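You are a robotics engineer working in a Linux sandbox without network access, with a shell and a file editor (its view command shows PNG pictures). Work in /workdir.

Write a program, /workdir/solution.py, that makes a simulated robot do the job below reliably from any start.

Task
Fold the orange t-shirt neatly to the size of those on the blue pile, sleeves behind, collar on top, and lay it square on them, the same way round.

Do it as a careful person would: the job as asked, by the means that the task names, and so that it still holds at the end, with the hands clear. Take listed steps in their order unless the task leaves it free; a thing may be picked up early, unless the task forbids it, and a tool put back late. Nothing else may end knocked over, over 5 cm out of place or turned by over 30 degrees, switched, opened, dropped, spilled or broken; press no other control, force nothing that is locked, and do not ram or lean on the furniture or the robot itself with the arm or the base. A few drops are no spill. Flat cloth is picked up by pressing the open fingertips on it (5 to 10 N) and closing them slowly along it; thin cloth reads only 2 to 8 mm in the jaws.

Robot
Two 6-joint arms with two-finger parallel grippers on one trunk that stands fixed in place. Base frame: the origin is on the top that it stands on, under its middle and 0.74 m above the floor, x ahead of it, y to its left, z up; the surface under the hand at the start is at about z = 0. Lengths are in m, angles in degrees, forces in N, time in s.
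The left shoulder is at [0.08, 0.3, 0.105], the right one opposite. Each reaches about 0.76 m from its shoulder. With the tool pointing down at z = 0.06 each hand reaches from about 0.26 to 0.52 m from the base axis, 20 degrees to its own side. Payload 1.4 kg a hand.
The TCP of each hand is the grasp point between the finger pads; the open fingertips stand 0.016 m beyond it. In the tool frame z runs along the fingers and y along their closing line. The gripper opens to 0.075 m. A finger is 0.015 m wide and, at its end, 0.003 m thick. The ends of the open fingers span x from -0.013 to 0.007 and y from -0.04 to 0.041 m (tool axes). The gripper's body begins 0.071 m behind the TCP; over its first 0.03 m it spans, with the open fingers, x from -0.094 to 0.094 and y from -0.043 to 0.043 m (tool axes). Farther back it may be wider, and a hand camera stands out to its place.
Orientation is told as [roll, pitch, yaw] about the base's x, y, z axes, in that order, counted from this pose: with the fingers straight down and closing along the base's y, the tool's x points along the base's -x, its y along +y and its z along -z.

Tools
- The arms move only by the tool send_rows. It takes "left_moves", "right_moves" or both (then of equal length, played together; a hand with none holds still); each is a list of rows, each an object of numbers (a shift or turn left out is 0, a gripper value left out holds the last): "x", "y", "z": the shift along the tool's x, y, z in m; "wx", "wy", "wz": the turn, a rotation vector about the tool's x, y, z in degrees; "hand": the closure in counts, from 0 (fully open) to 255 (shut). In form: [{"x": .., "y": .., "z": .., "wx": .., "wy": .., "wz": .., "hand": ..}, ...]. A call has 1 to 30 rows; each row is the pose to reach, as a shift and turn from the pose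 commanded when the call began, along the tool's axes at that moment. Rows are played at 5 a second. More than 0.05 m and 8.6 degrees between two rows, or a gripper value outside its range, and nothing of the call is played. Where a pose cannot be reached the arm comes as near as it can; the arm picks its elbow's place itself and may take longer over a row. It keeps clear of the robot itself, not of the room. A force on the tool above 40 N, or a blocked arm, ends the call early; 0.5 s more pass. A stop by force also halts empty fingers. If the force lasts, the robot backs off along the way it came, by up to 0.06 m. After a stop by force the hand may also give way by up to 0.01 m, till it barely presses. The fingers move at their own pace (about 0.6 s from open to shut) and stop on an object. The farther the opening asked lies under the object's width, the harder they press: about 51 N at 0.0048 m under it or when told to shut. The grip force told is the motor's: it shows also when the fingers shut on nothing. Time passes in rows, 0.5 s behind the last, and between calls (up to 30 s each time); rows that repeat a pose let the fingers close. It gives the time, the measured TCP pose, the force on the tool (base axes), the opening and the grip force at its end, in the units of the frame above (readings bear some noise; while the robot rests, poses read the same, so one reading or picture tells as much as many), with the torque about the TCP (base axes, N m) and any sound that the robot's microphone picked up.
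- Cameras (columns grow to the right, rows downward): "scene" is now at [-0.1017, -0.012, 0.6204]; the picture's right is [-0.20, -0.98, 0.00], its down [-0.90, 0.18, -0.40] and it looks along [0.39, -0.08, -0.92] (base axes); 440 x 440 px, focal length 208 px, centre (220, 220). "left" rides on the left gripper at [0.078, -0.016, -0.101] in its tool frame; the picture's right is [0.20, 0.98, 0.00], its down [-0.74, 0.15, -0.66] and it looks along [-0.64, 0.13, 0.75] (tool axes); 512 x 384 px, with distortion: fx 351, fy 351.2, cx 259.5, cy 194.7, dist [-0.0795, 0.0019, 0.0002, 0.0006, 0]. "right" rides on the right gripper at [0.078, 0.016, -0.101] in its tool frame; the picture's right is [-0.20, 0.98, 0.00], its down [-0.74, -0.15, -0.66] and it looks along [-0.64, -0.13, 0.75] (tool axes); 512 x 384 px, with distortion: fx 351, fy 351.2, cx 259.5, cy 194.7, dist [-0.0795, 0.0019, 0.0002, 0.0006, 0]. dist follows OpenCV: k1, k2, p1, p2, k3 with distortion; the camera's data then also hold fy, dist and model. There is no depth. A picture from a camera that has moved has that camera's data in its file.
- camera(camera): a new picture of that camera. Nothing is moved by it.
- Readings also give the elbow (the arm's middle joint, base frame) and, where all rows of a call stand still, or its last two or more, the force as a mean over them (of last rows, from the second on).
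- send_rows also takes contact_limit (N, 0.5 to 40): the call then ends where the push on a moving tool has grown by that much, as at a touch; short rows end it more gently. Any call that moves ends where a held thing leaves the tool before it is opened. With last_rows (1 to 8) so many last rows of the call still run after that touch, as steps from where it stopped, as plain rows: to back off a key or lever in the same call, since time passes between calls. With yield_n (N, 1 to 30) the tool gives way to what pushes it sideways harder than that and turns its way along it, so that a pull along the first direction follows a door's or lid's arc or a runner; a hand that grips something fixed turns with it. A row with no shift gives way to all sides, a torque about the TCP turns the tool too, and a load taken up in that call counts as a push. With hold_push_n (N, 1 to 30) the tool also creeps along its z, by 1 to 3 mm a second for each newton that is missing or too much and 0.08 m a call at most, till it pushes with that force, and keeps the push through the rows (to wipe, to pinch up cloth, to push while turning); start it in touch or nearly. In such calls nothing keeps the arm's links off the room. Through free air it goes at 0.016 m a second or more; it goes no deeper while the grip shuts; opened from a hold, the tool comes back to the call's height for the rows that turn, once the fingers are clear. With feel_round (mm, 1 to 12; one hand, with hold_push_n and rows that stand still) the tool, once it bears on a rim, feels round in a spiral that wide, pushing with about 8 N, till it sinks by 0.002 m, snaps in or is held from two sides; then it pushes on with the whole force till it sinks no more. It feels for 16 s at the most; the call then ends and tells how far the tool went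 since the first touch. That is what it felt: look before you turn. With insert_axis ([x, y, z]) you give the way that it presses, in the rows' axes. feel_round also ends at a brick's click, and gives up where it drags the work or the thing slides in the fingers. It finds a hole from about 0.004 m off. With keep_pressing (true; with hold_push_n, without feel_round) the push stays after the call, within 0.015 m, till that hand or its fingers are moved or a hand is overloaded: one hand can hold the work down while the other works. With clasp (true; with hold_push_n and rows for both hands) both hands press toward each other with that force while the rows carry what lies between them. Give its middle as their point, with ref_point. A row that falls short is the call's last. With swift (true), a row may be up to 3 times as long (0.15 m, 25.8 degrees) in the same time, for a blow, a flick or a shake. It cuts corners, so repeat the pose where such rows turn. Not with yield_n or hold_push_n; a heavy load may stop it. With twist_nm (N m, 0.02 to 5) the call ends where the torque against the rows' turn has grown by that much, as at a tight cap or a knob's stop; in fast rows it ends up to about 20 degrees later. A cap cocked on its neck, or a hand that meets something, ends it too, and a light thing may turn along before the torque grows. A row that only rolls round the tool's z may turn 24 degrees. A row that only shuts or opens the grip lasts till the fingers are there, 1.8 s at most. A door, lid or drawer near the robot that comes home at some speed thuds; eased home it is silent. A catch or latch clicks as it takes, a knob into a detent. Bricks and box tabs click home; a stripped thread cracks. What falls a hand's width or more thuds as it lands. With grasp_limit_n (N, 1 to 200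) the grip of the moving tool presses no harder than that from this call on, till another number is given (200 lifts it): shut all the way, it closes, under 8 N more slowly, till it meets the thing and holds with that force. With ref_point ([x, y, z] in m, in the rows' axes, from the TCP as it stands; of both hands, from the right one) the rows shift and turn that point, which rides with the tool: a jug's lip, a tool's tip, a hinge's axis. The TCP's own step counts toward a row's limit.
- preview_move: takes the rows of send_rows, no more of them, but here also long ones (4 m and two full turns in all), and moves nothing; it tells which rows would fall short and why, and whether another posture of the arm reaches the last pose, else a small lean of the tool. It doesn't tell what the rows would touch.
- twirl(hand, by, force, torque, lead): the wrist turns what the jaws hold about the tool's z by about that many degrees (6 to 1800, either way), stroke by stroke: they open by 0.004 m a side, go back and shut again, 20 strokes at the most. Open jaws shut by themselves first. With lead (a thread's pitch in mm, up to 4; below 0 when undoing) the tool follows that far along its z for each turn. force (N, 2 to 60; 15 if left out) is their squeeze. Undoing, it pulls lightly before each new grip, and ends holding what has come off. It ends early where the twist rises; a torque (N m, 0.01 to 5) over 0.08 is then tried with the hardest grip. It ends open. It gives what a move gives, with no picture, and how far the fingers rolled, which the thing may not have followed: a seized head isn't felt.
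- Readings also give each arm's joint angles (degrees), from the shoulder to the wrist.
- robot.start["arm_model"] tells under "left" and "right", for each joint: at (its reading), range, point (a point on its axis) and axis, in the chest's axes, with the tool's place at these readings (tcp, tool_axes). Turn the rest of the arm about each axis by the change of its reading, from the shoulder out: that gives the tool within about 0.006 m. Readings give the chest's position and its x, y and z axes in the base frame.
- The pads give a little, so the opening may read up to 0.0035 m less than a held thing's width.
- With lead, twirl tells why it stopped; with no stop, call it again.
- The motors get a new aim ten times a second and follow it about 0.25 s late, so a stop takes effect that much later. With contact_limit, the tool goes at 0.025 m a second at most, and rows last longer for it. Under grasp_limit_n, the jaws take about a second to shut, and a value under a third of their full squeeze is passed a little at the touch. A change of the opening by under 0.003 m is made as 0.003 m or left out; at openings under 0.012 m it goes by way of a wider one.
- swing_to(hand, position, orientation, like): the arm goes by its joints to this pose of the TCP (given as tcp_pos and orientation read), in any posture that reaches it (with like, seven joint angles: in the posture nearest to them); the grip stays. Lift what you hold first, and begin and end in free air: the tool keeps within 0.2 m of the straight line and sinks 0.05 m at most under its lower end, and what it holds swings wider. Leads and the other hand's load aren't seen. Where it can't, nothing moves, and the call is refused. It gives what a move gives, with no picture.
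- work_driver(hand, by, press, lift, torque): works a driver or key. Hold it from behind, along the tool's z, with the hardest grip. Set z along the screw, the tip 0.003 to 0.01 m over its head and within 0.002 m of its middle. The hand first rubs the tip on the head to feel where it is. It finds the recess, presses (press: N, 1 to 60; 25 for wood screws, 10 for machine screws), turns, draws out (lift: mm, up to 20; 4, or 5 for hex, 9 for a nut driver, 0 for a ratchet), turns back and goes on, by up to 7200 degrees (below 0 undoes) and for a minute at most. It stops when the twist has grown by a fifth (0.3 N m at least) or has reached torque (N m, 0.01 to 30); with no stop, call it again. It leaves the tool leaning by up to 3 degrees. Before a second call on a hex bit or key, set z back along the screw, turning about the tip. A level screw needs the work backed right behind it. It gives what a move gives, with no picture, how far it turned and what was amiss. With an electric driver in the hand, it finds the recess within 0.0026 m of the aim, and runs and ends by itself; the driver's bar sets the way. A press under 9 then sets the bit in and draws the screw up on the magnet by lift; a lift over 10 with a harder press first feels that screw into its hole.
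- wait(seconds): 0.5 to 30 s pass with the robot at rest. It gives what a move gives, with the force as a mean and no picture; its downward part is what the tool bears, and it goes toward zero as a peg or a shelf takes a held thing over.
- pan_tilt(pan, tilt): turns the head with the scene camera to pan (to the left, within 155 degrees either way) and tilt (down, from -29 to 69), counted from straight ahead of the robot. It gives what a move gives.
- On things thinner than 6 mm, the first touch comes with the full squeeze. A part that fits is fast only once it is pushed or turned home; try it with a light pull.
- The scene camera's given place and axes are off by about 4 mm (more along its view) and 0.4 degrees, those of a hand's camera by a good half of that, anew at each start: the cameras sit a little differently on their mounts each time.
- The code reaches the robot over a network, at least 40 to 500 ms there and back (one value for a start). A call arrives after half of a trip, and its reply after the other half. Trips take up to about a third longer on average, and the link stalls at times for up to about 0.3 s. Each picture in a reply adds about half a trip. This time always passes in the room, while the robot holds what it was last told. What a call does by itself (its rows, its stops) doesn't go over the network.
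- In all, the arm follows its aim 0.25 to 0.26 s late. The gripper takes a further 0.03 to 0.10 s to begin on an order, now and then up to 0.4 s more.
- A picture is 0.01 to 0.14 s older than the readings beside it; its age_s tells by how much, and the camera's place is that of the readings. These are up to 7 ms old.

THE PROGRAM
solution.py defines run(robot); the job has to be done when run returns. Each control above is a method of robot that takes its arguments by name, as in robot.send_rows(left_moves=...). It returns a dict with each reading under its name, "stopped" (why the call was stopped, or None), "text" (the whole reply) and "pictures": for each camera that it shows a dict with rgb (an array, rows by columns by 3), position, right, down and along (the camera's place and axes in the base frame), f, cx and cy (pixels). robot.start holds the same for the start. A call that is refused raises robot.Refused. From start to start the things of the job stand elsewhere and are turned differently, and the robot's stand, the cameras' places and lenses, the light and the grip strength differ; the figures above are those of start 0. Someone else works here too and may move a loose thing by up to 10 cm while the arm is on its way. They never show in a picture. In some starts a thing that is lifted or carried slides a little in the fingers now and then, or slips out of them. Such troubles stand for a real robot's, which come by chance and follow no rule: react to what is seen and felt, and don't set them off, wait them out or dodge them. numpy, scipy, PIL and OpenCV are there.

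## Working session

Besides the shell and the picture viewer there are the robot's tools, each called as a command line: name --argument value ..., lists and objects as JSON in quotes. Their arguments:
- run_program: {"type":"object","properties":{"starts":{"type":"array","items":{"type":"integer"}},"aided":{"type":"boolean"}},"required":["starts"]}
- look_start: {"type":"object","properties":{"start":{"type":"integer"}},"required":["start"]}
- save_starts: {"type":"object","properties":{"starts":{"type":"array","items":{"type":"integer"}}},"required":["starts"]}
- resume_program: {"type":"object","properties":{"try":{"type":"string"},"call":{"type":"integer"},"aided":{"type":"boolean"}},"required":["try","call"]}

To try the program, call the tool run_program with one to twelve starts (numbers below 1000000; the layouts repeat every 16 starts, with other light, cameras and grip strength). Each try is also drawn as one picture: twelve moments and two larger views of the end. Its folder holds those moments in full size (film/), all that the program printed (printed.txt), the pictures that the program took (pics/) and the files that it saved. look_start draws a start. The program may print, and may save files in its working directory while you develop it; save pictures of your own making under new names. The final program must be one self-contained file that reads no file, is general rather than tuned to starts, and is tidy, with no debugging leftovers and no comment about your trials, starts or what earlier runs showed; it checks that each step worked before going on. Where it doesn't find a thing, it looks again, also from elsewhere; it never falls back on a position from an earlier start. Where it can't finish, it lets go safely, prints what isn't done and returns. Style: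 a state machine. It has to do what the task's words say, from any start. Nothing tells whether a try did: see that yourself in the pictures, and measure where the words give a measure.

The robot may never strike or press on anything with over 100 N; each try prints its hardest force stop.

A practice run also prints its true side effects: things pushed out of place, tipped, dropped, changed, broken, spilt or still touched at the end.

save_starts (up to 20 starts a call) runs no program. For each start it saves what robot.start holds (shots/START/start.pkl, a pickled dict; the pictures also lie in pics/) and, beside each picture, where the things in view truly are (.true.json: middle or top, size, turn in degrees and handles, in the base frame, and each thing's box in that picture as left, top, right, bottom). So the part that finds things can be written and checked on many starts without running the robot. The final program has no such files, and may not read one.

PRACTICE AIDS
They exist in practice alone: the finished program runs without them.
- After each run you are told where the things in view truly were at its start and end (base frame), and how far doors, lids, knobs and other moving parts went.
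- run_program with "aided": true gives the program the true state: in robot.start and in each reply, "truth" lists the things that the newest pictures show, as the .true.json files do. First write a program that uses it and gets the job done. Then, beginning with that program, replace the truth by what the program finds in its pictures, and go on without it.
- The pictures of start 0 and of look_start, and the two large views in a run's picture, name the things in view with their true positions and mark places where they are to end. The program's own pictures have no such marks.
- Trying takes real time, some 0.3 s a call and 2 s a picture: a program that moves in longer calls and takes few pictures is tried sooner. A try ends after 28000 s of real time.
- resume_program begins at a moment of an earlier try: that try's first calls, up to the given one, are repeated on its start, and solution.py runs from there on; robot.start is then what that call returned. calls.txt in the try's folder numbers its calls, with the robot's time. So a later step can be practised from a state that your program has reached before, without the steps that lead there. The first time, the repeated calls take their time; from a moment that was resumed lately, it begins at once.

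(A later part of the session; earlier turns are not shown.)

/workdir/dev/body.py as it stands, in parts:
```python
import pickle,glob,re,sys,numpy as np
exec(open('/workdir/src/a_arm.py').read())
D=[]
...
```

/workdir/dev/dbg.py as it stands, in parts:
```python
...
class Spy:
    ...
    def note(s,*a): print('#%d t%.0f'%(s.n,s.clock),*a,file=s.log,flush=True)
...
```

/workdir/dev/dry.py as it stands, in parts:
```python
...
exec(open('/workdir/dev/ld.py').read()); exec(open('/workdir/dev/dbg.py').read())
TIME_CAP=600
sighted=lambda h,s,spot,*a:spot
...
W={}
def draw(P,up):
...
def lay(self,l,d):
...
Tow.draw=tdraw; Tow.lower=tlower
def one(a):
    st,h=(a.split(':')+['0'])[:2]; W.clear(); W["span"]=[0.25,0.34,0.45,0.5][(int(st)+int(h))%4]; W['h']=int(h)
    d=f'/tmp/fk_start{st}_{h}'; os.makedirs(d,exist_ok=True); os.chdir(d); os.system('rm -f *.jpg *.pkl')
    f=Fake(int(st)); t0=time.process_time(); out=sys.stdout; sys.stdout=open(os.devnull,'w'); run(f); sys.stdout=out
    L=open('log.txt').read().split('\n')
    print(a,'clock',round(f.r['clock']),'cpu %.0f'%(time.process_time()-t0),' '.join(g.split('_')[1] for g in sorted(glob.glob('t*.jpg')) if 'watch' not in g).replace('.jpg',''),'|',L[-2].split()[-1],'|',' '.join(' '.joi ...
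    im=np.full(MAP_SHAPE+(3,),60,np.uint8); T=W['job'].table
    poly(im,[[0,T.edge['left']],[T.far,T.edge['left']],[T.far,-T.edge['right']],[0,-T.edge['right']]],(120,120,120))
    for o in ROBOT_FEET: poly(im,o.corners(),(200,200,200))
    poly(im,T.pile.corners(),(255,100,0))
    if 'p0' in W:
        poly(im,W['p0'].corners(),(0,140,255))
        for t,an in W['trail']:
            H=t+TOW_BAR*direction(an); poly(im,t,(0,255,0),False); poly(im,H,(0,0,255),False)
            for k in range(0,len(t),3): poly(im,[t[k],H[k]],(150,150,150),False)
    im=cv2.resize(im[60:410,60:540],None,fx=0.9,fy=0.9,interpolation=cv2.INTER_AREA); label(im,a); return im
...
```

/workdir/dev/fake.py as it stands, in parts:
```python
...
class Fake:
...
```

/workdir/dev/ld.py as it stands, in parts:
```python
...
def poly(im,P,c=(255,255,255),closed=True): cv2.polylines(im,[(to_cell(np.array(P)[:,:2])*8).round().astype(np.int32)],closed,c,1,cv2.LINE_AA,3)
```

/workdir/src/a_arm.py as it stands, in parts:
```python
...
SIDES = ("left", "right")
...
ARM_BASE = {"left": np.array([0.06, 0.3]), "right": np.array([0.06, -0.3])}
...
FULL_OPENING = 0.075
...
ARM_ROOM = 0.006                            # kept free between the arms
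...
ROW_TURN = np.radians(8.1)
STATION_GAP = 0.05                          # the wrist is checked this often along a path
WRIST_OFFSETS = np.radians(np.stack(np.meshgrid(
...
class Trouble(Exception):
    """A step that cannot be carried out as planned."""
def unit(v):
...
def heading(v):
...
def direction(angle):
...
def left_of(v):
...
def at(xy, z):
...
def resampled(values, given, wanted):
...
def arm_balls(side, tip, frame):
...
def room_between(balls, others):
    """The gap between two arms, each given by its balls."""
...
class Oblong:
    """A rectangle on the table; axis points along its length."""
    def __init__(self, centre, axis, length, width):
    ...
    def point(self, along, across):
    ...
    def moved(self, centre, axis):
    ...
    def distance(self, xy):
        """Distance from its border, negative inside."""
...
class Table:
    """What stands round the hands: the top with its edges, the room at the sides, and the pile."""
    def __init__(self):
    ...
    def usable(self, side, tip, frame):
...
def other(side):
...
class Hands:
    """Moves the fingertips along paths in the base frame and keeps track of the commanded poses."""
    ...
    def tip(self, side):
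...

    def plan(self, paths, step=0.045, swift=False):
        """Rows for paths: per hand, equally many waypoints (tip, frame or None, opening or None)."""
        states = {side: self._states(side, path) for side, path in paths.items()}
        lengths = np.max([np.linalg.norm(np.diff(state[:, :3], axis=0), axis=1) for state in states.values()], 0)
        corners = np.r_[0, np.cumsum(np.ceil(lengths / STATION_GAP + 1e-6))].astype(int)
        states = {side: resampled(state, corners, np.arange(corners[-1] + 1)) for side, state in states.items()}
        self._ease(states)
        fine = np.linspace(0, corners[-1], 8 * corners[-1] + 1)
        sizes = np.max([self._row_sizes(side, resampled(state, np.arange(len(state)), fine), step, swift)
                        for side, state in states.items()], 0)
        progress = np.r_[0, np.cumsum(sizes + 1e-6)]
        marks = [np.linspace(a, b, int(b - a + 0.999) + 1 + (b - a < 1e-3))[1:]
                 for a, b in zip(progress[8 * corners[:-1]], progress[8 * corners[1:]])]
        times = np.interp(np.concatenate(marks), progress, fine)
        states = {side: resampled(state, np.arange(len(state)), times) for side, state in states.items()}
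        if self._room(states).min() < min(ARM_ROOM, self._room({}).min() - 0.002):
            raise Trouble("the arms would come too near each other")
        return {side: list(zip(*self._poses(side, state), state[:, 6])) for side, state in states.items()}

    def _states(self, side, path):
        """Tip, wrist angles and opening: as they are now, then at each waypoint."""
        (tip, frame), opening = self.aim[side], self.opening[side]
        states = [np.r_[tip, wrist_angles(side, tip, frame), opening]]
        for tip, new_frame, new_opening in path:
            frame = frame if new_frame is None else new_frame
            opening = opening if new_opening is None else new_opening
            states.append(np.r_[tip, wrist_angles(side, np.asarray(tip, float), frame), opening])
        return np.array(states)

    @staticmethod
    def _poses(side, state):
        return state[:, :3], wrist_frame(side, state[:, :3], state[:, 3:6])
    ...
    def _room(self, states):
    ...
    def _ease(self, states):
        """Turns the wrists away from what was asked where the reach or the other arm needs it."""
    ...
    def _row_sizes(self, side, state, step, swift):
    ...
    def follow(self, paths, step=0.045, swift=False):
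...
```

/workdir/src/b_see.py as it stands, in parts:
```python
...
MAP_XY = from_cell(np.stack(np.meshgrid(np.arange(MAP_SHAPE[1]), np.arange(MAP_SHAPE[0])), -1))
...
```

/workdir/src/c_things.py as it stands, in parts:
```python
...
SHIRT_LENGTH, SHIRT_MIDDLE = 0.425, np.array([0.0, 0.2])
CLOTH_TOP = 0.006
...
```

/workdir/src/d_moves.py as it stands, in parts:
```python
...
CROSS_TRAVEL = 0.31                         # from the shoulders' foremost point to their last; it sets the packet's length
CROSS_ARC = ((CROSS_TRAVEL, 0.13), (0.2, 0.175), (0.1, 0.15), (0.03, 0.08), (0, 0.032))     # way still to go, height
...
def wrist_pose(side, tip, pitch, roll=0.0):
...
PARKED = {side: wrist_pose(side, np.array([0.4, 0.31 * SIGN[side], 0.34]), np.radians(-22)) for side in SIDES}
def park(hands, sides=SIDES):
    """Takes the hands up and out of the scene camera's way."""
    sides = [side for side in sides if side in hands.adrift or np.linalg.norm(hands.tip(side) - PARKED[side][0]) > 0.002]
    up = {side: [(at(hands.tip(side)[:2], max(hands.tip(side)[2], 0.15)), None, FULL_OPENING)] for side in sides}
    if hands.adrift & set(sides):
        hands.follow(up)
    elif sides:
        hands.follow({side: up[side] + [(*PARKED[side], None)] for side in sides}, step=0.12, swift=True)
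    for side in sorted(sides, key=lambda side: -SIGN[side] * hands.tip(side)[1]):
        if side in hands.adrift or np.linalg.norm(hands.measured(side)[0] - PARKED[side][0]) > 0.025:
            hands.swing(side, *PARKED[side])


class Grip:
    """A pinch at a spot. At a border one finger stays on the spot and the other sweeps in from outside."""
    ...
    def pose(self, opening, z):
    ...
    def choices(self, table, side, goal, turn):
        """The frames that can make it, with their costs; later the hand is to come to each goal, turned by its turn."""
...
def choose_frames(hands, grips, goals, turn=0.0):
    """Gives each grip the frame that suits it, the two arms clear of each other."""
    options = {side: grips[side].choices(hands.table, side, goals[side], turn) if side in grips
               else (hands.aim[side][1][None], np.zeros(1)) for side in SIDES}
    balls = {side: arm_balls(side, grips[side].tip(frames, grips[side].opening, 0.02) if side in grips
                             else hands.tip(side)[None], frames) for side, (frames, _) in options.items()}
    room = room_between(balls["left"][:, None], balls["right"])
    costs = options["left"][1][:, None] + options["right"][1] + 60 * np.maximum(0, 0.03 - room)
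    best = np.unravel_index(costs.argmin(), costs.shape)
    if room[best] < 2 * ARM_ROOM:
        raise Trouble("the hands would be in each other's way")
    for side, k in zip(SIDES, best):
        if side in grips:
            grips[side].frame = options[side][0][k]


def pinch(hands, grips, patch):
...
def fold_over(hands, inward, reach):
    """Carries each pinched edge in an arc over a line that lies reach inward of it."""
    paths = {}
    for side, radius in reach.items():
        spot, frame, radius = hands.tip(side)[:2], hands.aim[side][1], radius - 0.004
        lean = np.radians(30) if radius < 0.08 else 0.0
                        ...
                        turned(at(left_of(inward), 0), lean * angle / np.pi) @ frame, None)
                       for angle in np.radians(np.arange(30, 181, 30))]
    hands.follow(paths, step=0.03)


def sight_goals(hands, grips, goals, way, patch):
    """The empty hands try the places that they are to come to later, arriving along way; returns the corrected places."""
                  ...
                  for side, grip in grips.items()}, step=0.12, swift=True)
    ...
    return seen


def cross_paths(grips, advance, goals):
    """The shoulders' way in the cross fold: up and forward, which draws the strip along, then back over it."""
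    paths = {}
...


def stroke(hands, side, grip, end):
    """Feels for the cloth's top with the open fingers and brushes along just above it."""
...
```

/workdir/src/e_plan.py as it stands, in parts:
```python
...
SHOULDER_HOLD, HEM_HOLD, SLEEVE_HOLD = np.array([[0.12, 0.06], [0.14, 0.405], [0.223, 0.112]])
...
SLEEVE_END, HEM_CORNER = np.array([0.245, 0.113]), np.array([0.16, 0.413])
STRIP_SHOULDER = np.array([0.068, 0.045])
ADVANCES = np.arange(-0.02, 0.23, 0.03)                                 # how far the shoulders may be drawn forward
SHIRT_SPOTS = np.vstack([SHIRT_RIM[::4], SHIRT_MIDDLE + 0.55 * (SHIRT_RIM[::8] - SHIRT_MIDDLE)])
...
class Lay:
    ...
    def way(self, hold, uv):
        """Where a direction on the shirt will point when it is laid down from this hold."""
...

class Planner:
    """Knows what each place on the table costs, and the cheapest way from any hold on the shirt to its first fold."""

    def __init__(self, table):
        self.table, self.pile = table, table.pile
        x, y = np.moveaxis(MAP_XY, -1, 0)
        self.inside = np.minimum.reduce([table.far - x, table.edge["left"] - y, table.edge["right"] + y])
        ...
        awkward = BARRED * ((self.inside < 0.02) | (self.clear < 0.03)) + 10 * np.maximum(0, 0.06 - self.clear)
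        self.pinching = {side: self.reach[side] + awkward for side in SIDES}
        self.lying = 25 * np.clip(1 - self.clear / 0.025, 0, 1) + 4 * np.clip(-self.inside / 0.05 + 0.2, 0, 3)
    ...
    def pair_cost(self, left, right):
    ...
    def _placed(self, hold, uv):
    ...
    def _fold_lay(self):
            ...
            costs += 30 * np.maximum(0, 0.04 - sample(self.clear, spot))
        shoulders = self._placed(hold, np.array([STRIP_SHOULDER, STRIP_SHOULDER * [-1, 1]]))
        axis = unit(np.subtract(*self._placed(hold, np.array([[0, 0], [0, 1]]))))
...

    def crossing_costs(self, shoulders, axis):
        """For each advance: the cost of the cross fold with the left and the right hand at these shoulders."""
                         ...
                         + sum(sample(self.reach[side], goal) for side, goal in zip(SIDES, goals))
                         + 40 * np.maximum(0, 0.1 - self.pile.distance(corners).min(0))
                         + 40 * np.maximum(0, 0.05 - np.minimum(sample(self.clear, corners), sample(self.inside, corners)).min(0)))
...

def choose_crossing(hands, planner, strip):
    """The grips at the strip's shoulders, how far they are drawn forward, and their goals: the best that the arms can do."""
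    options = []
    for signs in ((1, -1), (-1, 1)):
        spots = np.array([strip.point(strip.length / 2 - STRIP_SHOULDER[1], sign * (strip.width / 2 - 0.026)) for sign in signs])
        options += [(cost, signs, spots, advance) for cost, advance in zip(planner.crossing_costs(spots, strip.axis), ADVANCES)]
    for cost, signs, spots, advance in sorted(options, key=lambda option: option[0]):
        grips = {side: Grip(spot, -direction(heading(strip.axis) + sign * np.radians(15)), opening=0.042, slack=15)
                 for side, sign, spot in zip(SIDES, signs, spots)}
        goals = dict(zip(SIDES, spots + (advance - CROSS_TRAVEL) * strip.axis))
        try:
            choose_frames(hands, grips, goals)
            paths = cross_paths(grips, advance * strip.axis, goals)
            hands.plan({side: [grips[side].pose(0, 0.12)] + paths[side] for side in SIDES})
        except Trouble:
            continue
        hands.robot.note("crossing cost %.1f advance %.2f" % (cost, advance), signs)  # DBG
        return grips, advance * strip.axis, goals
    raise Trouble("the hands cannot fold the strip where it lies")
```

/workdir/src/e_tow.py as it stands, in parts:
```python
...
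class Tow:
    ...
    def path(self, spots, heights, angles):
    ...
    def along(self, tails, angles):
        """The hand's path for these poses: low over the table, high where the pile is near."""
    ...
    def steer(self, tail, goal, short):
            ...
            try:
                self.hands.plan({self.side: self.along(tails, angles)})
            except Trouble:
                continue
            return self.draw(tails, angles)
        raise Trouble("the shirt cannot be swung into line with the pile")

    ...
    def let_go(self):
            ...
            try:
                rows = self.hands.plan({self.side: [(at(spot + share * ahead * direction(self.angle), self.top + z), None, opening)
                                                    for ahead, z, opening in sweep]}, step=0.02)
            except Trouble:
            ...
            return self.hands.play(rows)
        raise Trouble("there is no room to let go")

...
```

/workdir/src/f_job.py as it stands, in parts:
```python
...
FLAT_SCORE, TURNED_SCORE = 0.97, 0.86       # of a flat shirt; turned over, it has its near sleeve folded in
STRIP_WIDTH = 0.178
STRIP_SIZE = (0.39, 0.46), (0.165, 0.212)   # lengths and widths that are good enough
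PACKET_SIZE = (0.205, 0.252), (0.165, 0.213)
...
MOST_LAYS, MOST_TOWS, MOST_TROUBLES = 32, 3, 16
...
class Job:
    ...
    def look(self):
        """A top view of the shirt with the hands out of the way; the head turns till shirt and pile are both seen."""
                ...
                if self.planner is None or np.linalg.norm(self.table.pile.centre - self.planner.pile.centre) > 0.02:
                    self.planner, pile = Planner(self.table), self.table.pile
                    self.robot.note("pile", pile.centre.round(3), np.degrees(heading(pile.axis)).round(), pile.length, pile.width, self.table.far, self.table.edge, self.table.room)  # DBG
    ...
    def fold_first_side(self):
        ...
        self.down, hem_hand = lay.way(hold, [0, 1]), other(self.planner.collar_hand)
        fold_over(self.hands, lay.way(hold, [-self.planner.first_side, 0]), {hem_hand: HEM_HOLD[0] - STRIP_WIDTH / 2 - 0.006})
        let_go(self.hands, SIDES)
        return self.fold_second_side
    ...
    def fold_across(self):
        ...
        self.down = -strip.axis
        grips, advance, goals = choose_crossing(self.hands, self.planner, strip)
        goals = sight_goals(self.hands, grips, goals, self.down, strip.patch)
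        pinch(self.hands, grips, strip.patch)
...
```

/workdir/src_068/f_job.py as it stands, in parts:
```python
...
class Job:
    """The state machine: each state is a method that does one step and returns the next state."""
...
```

View /tmp/a.png

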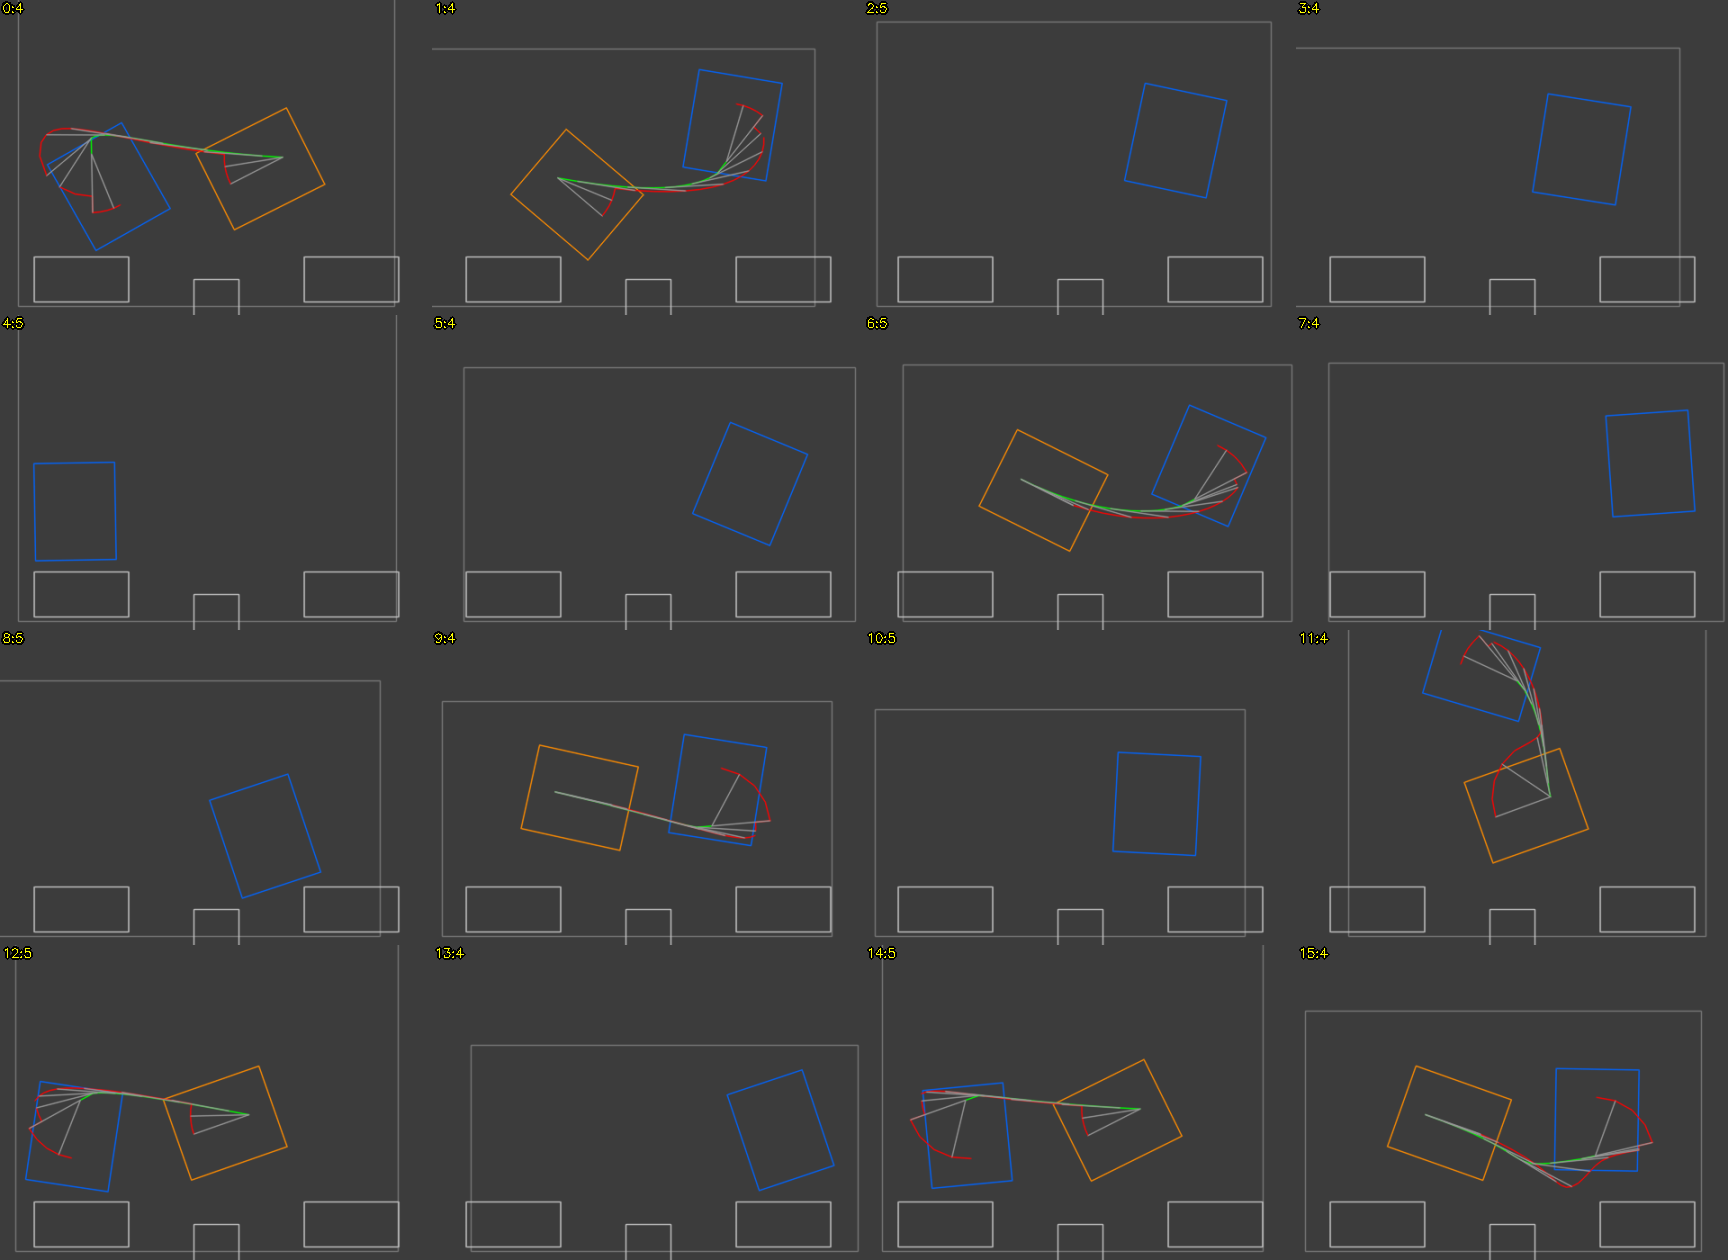

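```bash
cd /tmp; for d in 2_5 3_4 4_5 5_4 7_4 8_5 10_5 13_4; do echo "== $d"; grep -E "^#" fk_start$d/log.txt | grep -B3 -m1 TROUBLE | grep -v "held\|touch" | cut -c1-150;  grep -B2 -m1 TROUBLE fk_start$d/log.txt | grep -v "^#" | cut -c1-200; done
```

```text
== 2_5
#41 t70 lay [0.21 0.24] -35.0 depth 0.360 20 22
#42 t76 TROUBLE the arms would come too near each other
  42 send_rows t75.5 w16 L [0.31001, 0.38244, 0.0194] F[-0.1, -0.1, 0.1] w0.0030 g50 R [0.10536, 0.09161, 0.02197] F[1.1, 0.0, -0.2] w0.0030 g50 n=22 | 
== 3_4
#44 t77 STRIP [0.276 0.194] -123.0 0.417 x 0.186 fill 1.00 over 0.009
#44 t77 crossing cost 1.9 advance 0.07 (-1, 1)
#50 t85 TROUBLE the arms would come too near each other
  50 send_rows t85.0 w11 L [0.10589, 0.08629, 0.00652] F[-0.3, -1.1, -0.7] w0.0420 g50 R [0.23438, 0.00116, 0.01051] F[0.0, 0.0, -0.1] w0.0420 g50 n=7 | 
== 4_5
#52 t94 STATE fold_across
#54 t96 STRIP [ 0.285 -0.026] 117.0 0.417 x 0.186 fill 1.00 over 0.009
#54 t96 crossing cost 21.0 advance 0.07 (1, -1)
#54 t96 TROUBLE the arms would come too near each other
== 5_4
#42 t74 STATE fold_across
#44 t76 STRIP [0.3   0.116] -117.0 0.418 x 0.187 fill 1.00 over 0.009
#44 t76 TROUBLE the hands cannot fold the strip where it lies
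  44 camera t76.4 w12 scene
== 7_4
#53 t94 STATE smooth
#53 t94 TROUBLE the arms would come too near each other
  53 send_rows t93.7 w13 L [0.21432, 0.11766, 0.1188] F[0.1, 0.4, 1.1] w0.0600 g50 R [0.35141, 0.06988, 0.11951] F[-0.2, 0.5, -0.9] w0.0600 g50 n=4 | 
== 8_5
#52 t95 STATE fold_across
#54 t97 STRIP [0.285 0.187] -138.0 0.418 x 0.187 fill 1.00 over 0.009
#54 t97 TROUBLE the hands cannot fold the strip where it lies
  54 camera t96.7 w17 scene
== 10_5
#52 t95 STATE fold_across
#54 t97 STRIP [0.292 0.16 ] -110.0 0.417 x 0.187 fill 1.00 over 0.010
#54 t97 TROUBLE the hands cannot fold the strip where it lies
  54 camera t96.7 w15 scene
== 13_4
#44 t79 STRIP [0.247 0.039] -110.0 0.417 x 0.186 fill 1.00 over 0.010
#44 t79 crossing cost 0.5 advance 0.07 (-1, 1)
#50 t88 TROUBLE the arms would come too near each other
  50 send_rows t88.2 w14 L [0.1123, -0.108, 0.00669] F[0.8, 1.0, -0.2] w0.0420 g50 R [0.25395, -0.1589, 0.01051] F[-0.7, 0.7, 0.1] w0.0420 g50 n=5 | 
```

```bash
cd /workdir; cat > dev/t_pair.py <<'EOF'
exec(open('/workdir/dev/ld.py').read())
T=Table(); T.pile=Oblong((3,3),(1,0),0.2,0.2); T.room=dict.fromkeys(SIDES,0.5)
def best(m,h,signs,half=0.067):
    a=direction(h); g={s:Grip(m+k*half*left_of(a),-direction(h+k*np.radians(15)),0.042,15) for s,k in zip(SIDES,signs)}
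    try: o={s:g[s].choices(T,s,g[s].spot,0.) for s in SIDES}
    except Trouble: return -9,9
    b={s:arm_balls(s,g[s].tip(o[s][0],0.0,0.02),o[s][0]) for s in SIDES}
    room=room_between(b['left'][:,None],b['right']); c=o['left'][1][:,None]+o['right'][1]
    return room.max(),np.where(room>0.025,c,9).min()
for h in (-90,-110,-130,-150):
  for signs in ((-1,1),(1,-1)) if h==-90 else ((-1,1),):
    print('heading',h,signs,' y=',np.arange(0.35,-0.26,-0.1).round(2))
    for x in (0.46,0.40,0.34,0.28,0.22,0.17):
        print('  x %.2f'%x,' '.join('%4.0f/%.1f'%(1000*r,c) if r>-1 else '    -   ' for r,c in (best(np.array([x,y]),np.radians(h),signs) for y in np.arange(0.35,-0.26,-0.1))))
EOF
python3 dev/t_pair.py
```

```text
heading -90 (-1, 1)  y= [ 0.35  0.25  0.15  0.05 -0.05 -0.15 -0.25]
  x 0.46     -        -        -      13/9.0   13/9.0   13/9.0     -   
  x 0.40     -        -      17/9.0   17/9.0   46/1.5   21/9.0     -   
  x 0.34     -        -      17/9.0   53/1.1   41/0.8   17/9.0     -   
  x 0.28     -     -24/9.0   31/0.9   49/0.6   50/0.5   15/9.0     -   
  x 0.22     -     -36/9.0   19/9.0   33/0.5   29/0.5   29/1.6     -   
  x 0.17     -        -      12/9.0   20/9.0   26/1.3   51/1.0   -8/9.0
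heading -90 (1, -1)  y= [ 0.35  0.25  0.15  0.05 -0.05 -0.15 -0.25]
  x 0.46     -        -      14/9.0   17/9.0     -        -        -   
  x 0.40     -        -      23/9.0   22/9.0   12/9.0     -        -   
  x 0.34     -     -34/9.0   28/2.2   40/0.6   35/1.3     -        -   
  x 0.28     -        -      27/0.6   41/0.5   42/0.6  -17/9.0     -   
  x 0.22     -      12/9.0   32/0.9   41/0.6   44/0.5   -2/9.0     -   
  x 0.17     -       2/9.0   59/1.0   37/1.3   67/0.6     -        -   
heading -110 (-1, 1)  y= [ 0.35  0.25  0.15  0.05 -0.05 -0.15 -0.25]
  x 0.46     -        -      12/9.0   17/9.0   17/9.0   17/9.0     -   
  x 0.40     -        -      17/9.0   17/9.0   26/1.3   20/9.0   17/9.0
  x 0.34     -        -      18/9.0   29/1.3   40/1.0   26/1.3   19/9.0
  x 0.28     -     -22/9.0   10/9.0   64/0.7   52/0.9   40/1.2   13/9.0
  x 0.22     -        -      45/0.7  101/0.6   33/0.7   61/1.2    4/9.0
  x 0.17     -        -       5/9.0  -12/9.0   12/9.0   36/1.2    8/9.0
heading -130 (-1, 1)  y= [ 0.35  0.25  0.15  0.05 -0.05 -0.15 -0.25]
  x 0.46     -        -      13/9.0   18/9.0   20/9.0   29/1.3   26/1.5
  x 0.40     -        -      43/1.9   40/1.2   52/1.0   52/1.0   32/1.3
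  x 0.34     -        -      60/1.1  101/0.9  101/0.7   76/0.7   39/1.2
  x 0.28     -     -19/9.0   26/1.4  101/0.7  101/0.7   76/0.7   33/1.4
  x 0.22     -        -      26/1.5   86/0.7   88/0.7   68/0.7   20/9.0
  x 0.17     -        -        -      66/0.7   -3/9.0    6/9.0   10/9.0
heading -150 (-1, 1)  y= [ 0.35  0.25  0.15  0.05 -0.05 -0.15 -0.25]
  x 0.46     -        -        -     101/0.8   89/0.9   64/0.9   52/1.2
  x 0.40     -        -     101/0.7  101/0.7  101/0.7  101/0.7   77/0.9
  x 0.34     -     105/1.1  101/0.6  101/0.7  101/0.7  101/0.7   77/0.9
  x 0.28     -     101/0.7   95/0.7   95/0.8  101/0.7  101/0.7   58/0.7
  x 0.22     -        -      -0/9.0   76/1.0  101/0.7   88/0.7   44/1.0
  x 0.17     -        -        -      33/1.1     -      76/0.7   43/1.6
```

```bash
cd /workdir; cat > dev/t_cross.py <<'EOF'
# t_cross.py layout:x:y:heading ... : where the cross fold's planning fails
import sys,os,traceback
sys.path.insert(0,'/workdir/dev')
from fake import Fake
exec(open('/workdir/dev/ld.py').read())
Fake.note=lambda s,*a: s.notes.append(a) if hasattr(s,'notes') else None
sighted=lambda h,s,spot,*a:spot
real_room=Hands._room
def setup(k):
    f=Fake(k); f.notes=[]; J=Job(f); J.look(); return f,J
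def where():
    return '>'.join(fr.name for fr in traceback.extract_tb(sys.exc_info()[2])[1:3])+':%d'%traceback.extract_tb(sys.exc_info()[2])[1].lineno
if __name__=='__main__':
  for a in sys.argv[1:]:
    k,x,y,h=map(float,a.split(':')); f,J=setup(int(k)); H=J.hands; strip=Oblong((x,y),direction(np.radians(h)),0.42,0.187); print(a)
    signs=(-1,1) if h<0 else (1,-1)
    spots=np.array([strip.point(0.165,s*0.067) for s in signs]); costs=J.planner.crossing_costs(spots,strip.axis)
    for adv,c in zip(ADVANCES[2:],costs[2:]):
        H.aim=dict(PARKED)
        grips={s:Grip(p,-direction(heading(strip.axis)+k*np.radians(15)),opening=0.042,slack=15) for s,k,p in zip(SIDES,signs,spots)}
        goals=dict(zip(SIDES,spots+(adv-CROSS_TRAVEL)*strip.axis)); out=[]
        try: choose_frames(H,grips,goals)
        except Trouble as t: print('  frames',t); break
        def tr(name,paths,frm):
            H.aim=frm
            try: H.plan(paths); out.append(name+' ok')
            except Trouble as t: out.append(name+' '+str(t)[4:24])
        tr('approach',{s:[grips[s].pose(0.042,z) for z in (0.12,0.07,0.0)] for s in SIDES},dict(PARKED))
        tr('cross',cross_paths(grips,adv*strip.axis,goals),{s:grips[s].pose(0,0.02)[:2] for s in SIDES})
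        tr('sight',{s:[(at(goals[s]+b*strip.axis,z),grips[s].frame,0.02) for b,z in ((0.06,0.13),(0.03,0.085),(0,0.04))] for s in SIDES},dict(PARKED))
        H.aim={s:grips[s].pose(0,0.02)[:2] for s in SIDES}
        print('  adv %.2f cost %.1f goal'%(adv,c),(goals['left']+goals['right']).round(2)/2,'room %.3f'%H._room({}),'tilt',[int(np.degrees(np.arccos(-grips[s].frame[2,2]))) for s in SIDES],out)
EOF
python3 dev/t_cross.py 3:0.276:0.194:-123 5:0.3:0.116:-117 8:0.285:0.187:-138 10:0.292:0.16:-110 13:0.247:0.039:-110 4:0.285:-0.026:117
```

```text
3:0.276:0.194:-123
  adv 0.04 cost 2.3 goal [0.335 0.28 ] room 0.013 tilt [30, 5] ['approach ok', 'cross ok', 'sight ok']
  adv 0.07 cost 1.9 goal [0.315 0.255] room 0.013 tilt [30, 5] ['approach ok', 'cross ok', 'sight ok']
  adv 0.10 cost 1.9 goal [0.3  0.23] room 0.013 tilt [30, 5] ['approach ok', 'cross ok', 'sight ok']
  adv 0.13 cost 2.5 goal [0.285 0.205] room 0.013 tilt [30, 5] ['approach ok', 'cross ok', 'sight ok']
  adv 0.16 cost 2.9 goal [0.27 0.18] room 0.013 tilt [30, 5] ['approach ok', 'cross arms would come too ', 'sight ok']
  adv 0.19 cost 3.2 goal [0.25  0.155] room 0.013 tilt [30, 5] ['approach ok', 'cross arms would come too ', 'sight ok']
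  adv 0.22 cost 3.5 goal [0.235 0.13 ] room 0.013 tilt [30, 5] ['approach ok', 'cross arms would come too ', 'sight ok']
5:0.3:0.116:-117
  frames the right hand cannot pinch at [ 0.285 -0.061]
8:0.285:0.187:-138
  frames the hands would be in each other's way
10:0.292:0.16:-110
  frames the hands would be in each other's way
13:0.247:0.039:-110
  adv 0.04 cost 0.5 goal [0.285 0.14 ] room 0.016 tilt [41, 3] ['approach arms would come too ', 'cross ok', 'sight ok']
  adv 0.07 cost 0.5 goal [0.275 0.11 ] room 0.016 tilt [41, 3] ['approach arms would come too ', 'cross ok', 'sight ok']
  adv 0.10 cost 1.0 goal [0.26 0.08] room 0.016 tilt [41, 3] ['approach arms would come too ', 'cross ok', 'sight ok']
  adv 0.13 cost 2.0 goal [0.25  0.055] room 0.021 tilt [3, 15] ['approach ok', 'cross ok', 'sight arms would come too ']
  adv 0.16 cost 3.4 goal [0.24  0.025] room 0.021 tilt [3, 15] ['approach ok', 'cross ok', 'sight arms would come too ']
  adv 0.19 cost 5.4 goal [ 0.23  -0.005] room 0.021 tilt [3, 15] ['approach ok', 'cross arms would come too ', 'sight arms would come too ']
  adv 0.22 cost 7.3 goal [ 0.22 -0.03] room 0.021 tilt [3, 15] ['approach ok', 'cross arms would come too ', 'sight ok']
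4:0.285:-0.026:117
  adv 0.04 cost 21.1 goal [ 0.335 -0.12 ] room 0.015 tilt [15, 24] ['approach arms would come too ', 'cross ok', 'sight arms would come too ']
  adv 0.07 cost 21.1 goal [ 0.32  -0.095] room 0.015 tilt [15, 24] ['approach arms would come too ', 'cross ok', 'sight arms would come too ']
  adv 0.10 cost 21.1 goal [ 0.305 -0.065] room 0.015 tilt [15, 24] ['approach arms would come too ', 'cross arms would come too ', 'sight arms would come too ']
  adv 0.13 cost 22.2 goal [ 0.29 -0.04] room 0.015 tilt [15, 24] ['approach arms would come too ', 'cross left hand cannot rea', 'sight arms would come too ']
  adv 0.16 cost 23.5 goal [ 0.28  -0.015] room 0.015 tilt [15, 24] ['approach arms would come too ', 'cross left hand cannot rea', 'sight arms would come too ']
  adv 0.19 cost 25.7 goal [0.265 0.015] room 0.015 tilt [15, 24] ['approach arms would come too ', 'cross left hand cannot rea', 'sight arms would come too ']
  adv 0.22 cost 28.0 goal [0.25 0.04] room 0.015 tilt [15, 24] ['approach arms would come too ', 'cross left hand cannot rea', 'sight ok']
```

```bash
cd /workdir; cat > /tmp/t1.py <<'EOF'
exec(open('/workdir/dev/t_cross.py').read().split("if __name__")[0])
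import re
f,J=setup(2); H=J.hands
H.aim={'left':wrist_pose('left',np.array([0.31,0.382,0.006]),np.radians(-95),0.5),'right':wrist_pose('right',np.array([0.105,0.0916,0.006]),np.radians(-95),0.5)}
for roll in (-1.5,-0.7,0,0.7,1.5):
    H.aim['right']=wrist_pose('right',np.array([0.105,0.0916,0.006]),np.radians(-95),roll); print(roll,H._room({}),J.table.usable('right',*H.aim['right']))
print(J.planner.fold_lay.middle,J.planner.fold_lay.slant, J.table.pile.centre)
EOF
python3 /tmp/t1.py; grep -B8 -m1 TROUBLE /tmp/fk_start2_5/log.txt | cut -c1-200
```

```text
-1.5 0.01787308167809886 False
-0.7 -0.01549320070103314 True
0 -0.021501447440242093 True
0.7 0.00564093939175641 True
1.5 0.04154059904957307 True
[0.21 0.24] -0.6108652381980153 [ 0.36855282 -0.21151575]
  38 send_rows t64.5 w14 L [0.51619, 0.3428, 0.01023] F[-0.1, -0.1, 0.1] w0.0480 g50 R [0.45056, -0.03171, 0.01197] F[1.1, 0.0, -0.2] w0.0400 g50 n=5 | 
#38 t65 touch {'left': ([0.0, -0.0, -0.0], 0.1), 'right': ([0.0, 0.0, -0.0], -0.2)}
  39 send_rows t67.2 w14 L [0.50381, 0.32333, 0.03779] F[-0.1, -0.1, 0.1] w0.0030 g50 R [0.45056, -0.03171, 0.03797] F[1.1, 0.0, -0.2] w0.0030 g50 n=10 | 
#39 t67 held {'left': 0.003, 'right': 0.003}
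  40 send_rows t69.5 w14 L [0.4392, 0.25231, 0.42169] F[-0.1, -0.1, 0.1] w0.0030 g50 R [0.33554, -0.09907, 0.4217] F[1.1, 0.0, -0.2] w0.0030 g50 n=8 | 
  41 send_rows t70.4 w14 L [0.44067, 0.25692, 0.42169] F[-0.1, -0.1, 0.1] w0.0030 g50 R [0.33397, -0.10376, 0.4217] F[1.1, 0.0, -0.2] w0.0030 g50 n=1 | 
#41 t70 lay [0.21 0.24] -35.0 depth 0.360 20 22
  42 send_rows t75.5 w16 L [0.31001, 0.38244, 0.0194] F[-0.1, -0.1, 0.1] w0.0030 g50 R [0.10536, 0.09161, 0.02197] F[1.1, 0.0, -0.2] w0.0030 g50 n=22 | 
#42 t76 TROUBLE the arms would come too near each other
```

```bash
cd /workdir; cat > dev/ed.py <<'EOF'
def sub(f,a,b):
    f='/workdir/'+f; s=open(f).read(); assert s.count(a)==1,(f,s.count(a),a); open(f,'w').write(s.replace(a,b))
def cut(f,a,b,new):
    """replace from the start of a up to (not including) b"""
    f='/workdir/'+f; s=open(f).read(); i=s.index(a); j=s.index(b,i) if b else len(s); open(f,'w').write(s[:i]+new+s[j:])
EOF
python3 - <<'EOF'
exec(open('/workdir/dev/ed.py').read())
sub('src/a_arm.py','''STATION_GAP = 0.05                          # the wrist is checked this often along a path''','''STATION_GAPS = (0.05, 0.017)                # the wrist is checked this often along a path; more often where it is tight''')
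cut('src/a_arm.py','    def plan(self','    def _states','''    def plan(self, paths, step=0.045, swift=False):
        """Rows for paths: per hand, equally many waypoints (tip, frame or None, opening or None)."""
        waypoints = {side: self._states(side, path) for side, path in paths.items()}
        for gap in STATION_GAPS:
            states = self._timed(waypoints, gap, step, swift)
            if self._room(states).min() > min(ARM_ROOM, self._room({}).min() - 0.002):
                return {side: list(zip(*self._poses(side, state), state[:, 6])) for side, state in states.items()}
        raise Trouble("the arms would come too near each other")

    def _timed(self, states, gap, step, swift):
        """The eased states, one for each row."""
        lengths = np.max([np.linalg.norm(np.diff(state[:, :3], axis=0), axis=1) for state in states.values()], 0)
        corners = np.r_[0, np.cumsum(np.ceil(lengths / gap + 1e-6))].astype(int)
        states = {side: resampled(state, corners, np.arange(corners[-1] + 1)) for side, state in states.items()}
        self._ease(states)
        fine = np.linspace(0, corners[-1], 8 * corners[-1] + 1)
        sizes = np.max([self._row_sizes(side, resampled(state, np.arange(len(state)), fine), step, swift)
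                        for side, state in states.items()], 0)
        progress = np.r_[0, np.cumsum(sizes + 1e-6)]
        marks = [np.linspace(a, b, int(b - a + 0.999) + 1 + (b - a < 1e-3))[1:]
                 for a, b in zip(progress[8 * corners[:-1]], progress[8 * corners[1:]])]
        times = np.interp(np.concatenate(marks), progress, fine)
        return {side: resampled(state, np.arange(len(state)), times) for side, state in states.items()}

    def can_follow(self, paths):
        try:
            return bool(self.plan(paths))
        except Trouble:
            return False

''')
cut('src/d_moves.py','    up = {side: [(at(hands.tip','    for side in sorted','''    up = {side: [(at(hands.tip(side)[:2], max(hands.tip(side)[2], 0.15)), None, FULL_OPENING)] for side in sides}
    away = {side: up[side] + [(*PARKED[side], None)] for side in sides}
    if not hands.adrift & set(sides) and sides and hands.can_follow(away):
        hands.follow(away, step=0.12, swift=True)
    elif sides and hands.can_follow(up):
        hands.follow(up)
''')
sub('src/d_moves.py','''    """Gives each grip the frame that suits it, the two arms clear of each other."""''','''    """Gives each grip the frame that suits it, the two arms clear of each other; returns the cost of them."""''')
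sub('src/d_moves.py','''            grips[side].frame = options[side][0][k]
''','''            grips[side].frame = options[side][0][k]
    return costs[best]
''')
sub('src/d_moves.py','''grips[side].tip(frames, grips[side].opening, 0.02) if side in grips''','''grips[side].tip(frames, 0, 0.01) if side in grips''')
cut('src/d_moves.py','def sight_goals','def stroke','''def trial_paths(goals, frames, way):
    """The last of the shoulders' way in the cross fold, for the empty hands."""
    return {side: [(at(goals[side] - back * way, z), frames[side], 0.02) for back, z in ((0.05, 0.13), (0.025, 0.085), (0, 0.04))]
            for side in SIDES}


def sight_goals(hands, goals, frames, way, patch):
    """The empty hands try the places that they are to come to later; returns the corrected places."""
    paths = trial_paths(goals, frames, way)
    hands.follow({side: path[:-1] for side, path in paths.items()}, step=0.12, swift=True)
    hands.follow({side: path[-1:] for side, path in paths.items()})
    seen = {side: sighted(hands, side, goals[side], patch, CLOTH_TOP) for side in SIDES}
    hands.follow({side: [(at(goals[side], 0.1), None, None)] for side in SIDES}, step=0.12, swift=True)
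    return seen


def cross_paths(grips, advance, goals, frames):
    """The shoulders' way in the cross fold: up and forward, which draws the strip along, then back over it."""
    paths = {}
    for side, goal in goals.items():
        first, taut = grips[side].spot + advance, 0.005 * unit(goal - goals[other(side)])
        paths[side] = [(at(grips[side].spot, 0.05), None, None)] + [
            (at(goal + taut + back / CROSS_TRAVEL * (first - goal), z), frames[side] if back <= 0.1 else None, None)
            for back, z in CROSS_ARC]
    return paths


''')
sub('src/e_plan.py','STRIP_SHOULDER = np.array([0.068, 0.045])','STRIP_WIDTH = 0.178\nSTRIP_BITE = np.array([0.045, 0.021])                                   # from the strip\'s end and side to a shoulder\'s grip')
sub('src/f_job.py','STRIP_WIDTH = 0.178\n','')
sub('src/e_plan.py','''    def __init__(self, table):
        self.table, self.pile = table, table.pile
''','''    def __init__(self, hands):
        table = hands.table
        self.hands, self.table, self.pile = hands, table, table.pile
''')
sub('src/f_job.py','Planner(self.table)','Planner(self.hands)')
sub('src/e_plan.py','''        self.pinching = {side: self.reach[side] + awkward for side in SIDES}''','''        self.pinching = {side: self.reach[side] + awkward + 25 * np.maximum(0, 0.28 - np.linalg.norm(MAP_XY - ARM_BASE[other(side)], axis=-1))
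                         for side in SIDES}''')
cut('src/e_plan.py','''        shoulders = self._placed(hold, np.array([STRIP_SHOULDER''','    def crossing_costs','''        middle, neck = self._placed(hold, np.array([[0, SHIRT_LENGTH / 2], [0, 0]]))
        strips = Oblong(middle, neck - middle, SHIRT_LENGTH, STRIP_WIDTH + 0.008)
        costs += np.min([self.crossing_costs(shoulders_of(strips, signs), strips.axis) for signs in SHOULDER_SIGNS], (0, 1))
        return self.lays[min(costs.argsort()[:600:3], key=lambda k: costs[k] + np.mean([
            self._crowding(strips.moved(middle[k] + shift, strips.axis[k])) for shift in (0.015 * strips.axis[k], [-0.015, 0])]))]

    def _crowding(self, strip):
        """The cost of the two hands' frames at the strip's shoulders."""
        signs = min(SHOULDER_SIGNS, key=lambda signs: self.pair_cost(*shoulders_of(strip, signs)))
        try:
            return choose_frames(self.hands, shoulder_grips(strip, signs), dict(zip(SIDES, shoulders_of(strip, signs))))
        except Trouble:
            return 6.0

''')
sub('src/e_plan.py','0.1 - self.pile.distance(corners)','0.08 - self.pile.distance(corners)')
sub('src/e_plan.py','''class Planner:''','''def shoulders_of(strip, signs):
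    return np.array([strip.point(strip.length / 2 - STRIP_BITE[0], sign * (strip.width / 2 - STRIP_BITE[1])) for sign in signs])


def shoulder_grips(strip, signs):
    return {side: Grip(spot, -direction(heading(strip.axis) + sign * np.radians(18)), opening=0.042, slack=18)
            for side, sign, spot in zip(SIDES, signs, shoulders_of(strip, signs))}


class Planner:''')
sub('src/e_plan.py','''ADVANCES =''','''SHOULDER_SIGNS = (-1, 1), (1, -1)                                       # the strip's sides that the two hands may take
ADVANCES =''')
cut('src/e_plan.py','def choose_crossing',None,'''def choose_crossing(hands, planner, strip):
    """The best cross fold that the arms can do: grips, advance, goals, and the hands' frames at the goals."""
    options = [(cost, signs, advance * strip.axis) for signs in SHOULDER_SIGNS
               for cost, advance in zip(planner.crossing_costs(shoulders_of(strip, signs), strip.axis), ADVANCES)]
    for cost, signs, advance in sorted(options, key=lambda option: option[0]):
        grips = shoulder_grips(strip, signs)
        goals = {side: grip.spot + advance - CROSS_TRAVEL * strip.axis for side, grip in grips.items()}
        try:
            choose_frames(hands, grips, goals)
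            paths = cross_paths(grips, advance, goals, dict.fromkeys(SIDES))
            rows = hands.plan({side: [grips[side].pose(0, z) for z in (0.12, 0.01)] + paths[side] for side in SIDES})
        except Trouble:
            continue
        frames = {side: rows[side][-1][1] for side in SIDES}
        if hands.can_follow(trial_paths(goals, frames, -strip.axis)):
            hands.robot.note("crossing cost %.1f advance %.2f room %.3f" % (cost, advance @ strip.axis, room_between(*(arm_balls(s, *g.pose(0, 0.01)[:2]) for s, g in grips.items()))), signs, "tilts", [int(np.degrees(np.arccos(-f[2, 2]))) for f in [g.frame for g in grips.values()] + list(frames.values())])  # DBG
            return grips, advance, goals, frames
    raise Trouble("the hands cannot fold the strip where it lies")
''')
sub('src/f_job.py','''        grips, advance, goals = choose_crossing(self.hands, self.planner, strip)
        goals = sight_goals(self.hands, grips, goals, self.down, strip.patch)''','''        grips, advance, goals, frames = choose_crossing(self.hands, self.planner, strip)
        goals = sight_goals(self.hands, goals, frames, self.down, strip.patch)''')
sub('src/f_job.py','cross_paths(grips, advance, goals)','cross_paths(grips, advance, goals, frames)')
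# roll of the hem: the other hand lets go first
sub('src/f_job.py','''        fold_over(self.hands, lay.way(hold, [-self.planner.first_side, 0]), {hem_hand: HEM_HOLD[0] - STRIP_WIDTH / 2 - 0.006})
''','''        fold_over(self.hands, lay.way(hold, [-self.planner.first_side, 0]), {hem_hand: HEM_HOLD[0] - STRIP_WIDTH / 2 - 0.006})
''')
sub('src/d_moves.py','''                       for angle in np.radians(np.arange(30, 181, 30))]
    hands.follow(paths, step=0.03)''','''                       for angle in np.radians(np.arange(30, 181, 30))]
    hands.follow({side: paths.get(side, [(hands.tip(side), None, None)] * 6) for side in SIDES}, step=0.03)''')
cut('src/e_tow.py','''            try:
                self.hands.plan({self.side: self.along(tails, angles)})''','''        raise Trouble("the shirt cannot be swung''','''            if self.hands.can_follow({self.side: self.along(tails, angles)}):
                return self.draw(tails, angles)
''')
cut('src/e_tow.py','''            try:
                rows = self.hands.plan({self.side: [(at(spot + share''','''        raise Trouble("there is no room''','''            path = [(at(spot + share * ahead * direction(self.angle), self.top + z), None, opening) for ahead, z, opening in sweep]
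            if self.hands.can_follow({self.side: path}):
                return self.hands.follow({self.side: path}, step=0.02)
''')
sub('dev/dry.py','TIME_CAP=600','TIME_CAP=130; MOST_TROUBLES=2')
sub('dev/dry.py',"if 'p0' in W:","if 'strip' in W: poly(im,W['strip'].corners(),(0,255,255))\n    if 'p0' in W:")
sub('dev/dry.py',"def one(a):","real_cc=choose_crossing\ndef choose_crossing(h,p,s): W['strip']=s; return real_cc(h,p,s)\ndef one(a):")
EOF
time OMP_NUM_THREADS=1 python3 dev/dry.py 0:4 1:4 2:5 3:4 4:5 5:4 6:5 7:4 8:5 9:4 10:5 11:4 12:5 13:4 14:5 15:4 | sed 's/second strip crossed packet packet/../; s/crossing cost/X/' | cut -c1-220
```

```text
0:4 clock 130 cpu 26 spre turn12 fold .. | finish | X 0.9 advance 0.13 room 0.032 (-1, 1) tilts [20, 15, 33, 15] tow left cost 1.7 swings [-30. 82. 92.] 22
1:4 clock 128 cpu 33 spre turn30 fold .. | finish | X 1.4 advance 0.13 room 0.032 (-1, 1) tilts [15, 20, 14, 26] tow right cost 0.7 swings [ 0. 80. 100.] 22
2:5 clock 144 cpu 26 spre turn21 turn30 fold .. | finish | X 1.3 advance 0.13 room 0.035 (-1, 1) tilts [20, 20, 24, 25] tow right cost 0.7 swings [ 0. 88. 98.] 20
3:4 clock 66 cpu 20 spre turn30 fold second second | | |  
     TROUBLE the right hand cannot pinch at [0.521 0.048]
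4:5 clock 131 cpu 25 spre turn12 fold .. | finish | X 0.6 advance 0.13 room 0.031 (-1, 1) tilts [20, 5, 33, 5] tow left cost 1.7 swings [-30. 15. 65.] 21
5:4 clock 128 cpu 30 spre turn30 fold .. | finish | X 1.1 advance 0.07 room 0.029 (1, -1) tilts [19, 25, 57, 58] tow right cost 1.2 swings [-30. 13. 73.] 25
6:5 clock 146 cpu 26 spre turn21 turn30 fold .. | finish | X 0.6 advance 0.13 room 0.032 (-1, 1) tilts [15, 20, 15, 20] tow right cost 0.7 swings [ 0. 74. 94.] 22
7:4 clock 127 cpu 22 spre turn30 fold .. | finish | X 0.6 advance 0.13 room 0.031 (-1, 1) tilts [5, 20, 14, 19] tow right cost 1.0 swings [ 0. 81. 121.] 22
8:5 clock 149 cpu 20 spre turn21 turn30 fold .. | finish | X 3.2 advance 0.10 room 0.032 (-1, 1) tilts [10, 21, 20, 39] tow left cost 3.9 swings [ 0. 48. 128.] 24
9:4 clock 87 cpu 19 spre turn23 turn30 fold second second | | |  
     TROUBLE the right hand cannot pinch at [0.542 0.059]
11:4 clock 151 cpu 27 spre turn23 turn12 fold .. | finish | X 0.5 advance 0.13 room 0.032 (-1, 1) tilts [20, 5, 32, 5] tow left cost 4.0 swings [-90. -64. -44.] 24
10:5 clock 170 cpu 33 spre turn32 turn21 turn30 fold .. | finish | X 1.4 advance 0.13 room 0.029 (1, -1) tilts [14, 16, 13, 23] tow right cost 1.8 swings [-30. 13. 93.] 25
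13:4 clock 130 cpu 24 spre turn23 fold .. | finish | X 0.6 advance 0.13 room 0.031 (-1, 1) tilts [5, 20, 14, 20] tow right cost 3.4 swings [ 0. 45. 135.] 23
12:5 clock 129 cpu 31 spre turn12 fold .. | finish | X 0.6 advance 0.13 room 0.031 (-1, 1) tilts [20, 5, 33, 5] tow left cost 1.4 swings [-30. 6. 56.] 21
14:5 clock 149 cpu 26 spre turn03 turn12 fold .. | finish | X 0.5 advance 0.13 room 0.030 (-1, 1) tilts [19, 15, 16, 15] tow left cost 1.6 swings [-60. 62. 62.] 23
15:4 clock 150 cpu 35 spre turn23 turn30 fold .. | finish | X 1.8 advance 0.07 room 0.030 (1, -1) tilts [19, 7, 19, 26] tow right cost 1.9 swings [-30. 15. 95.] 25
real	3m41.197s
user	6m43.907s
sys	0m19.029s
```

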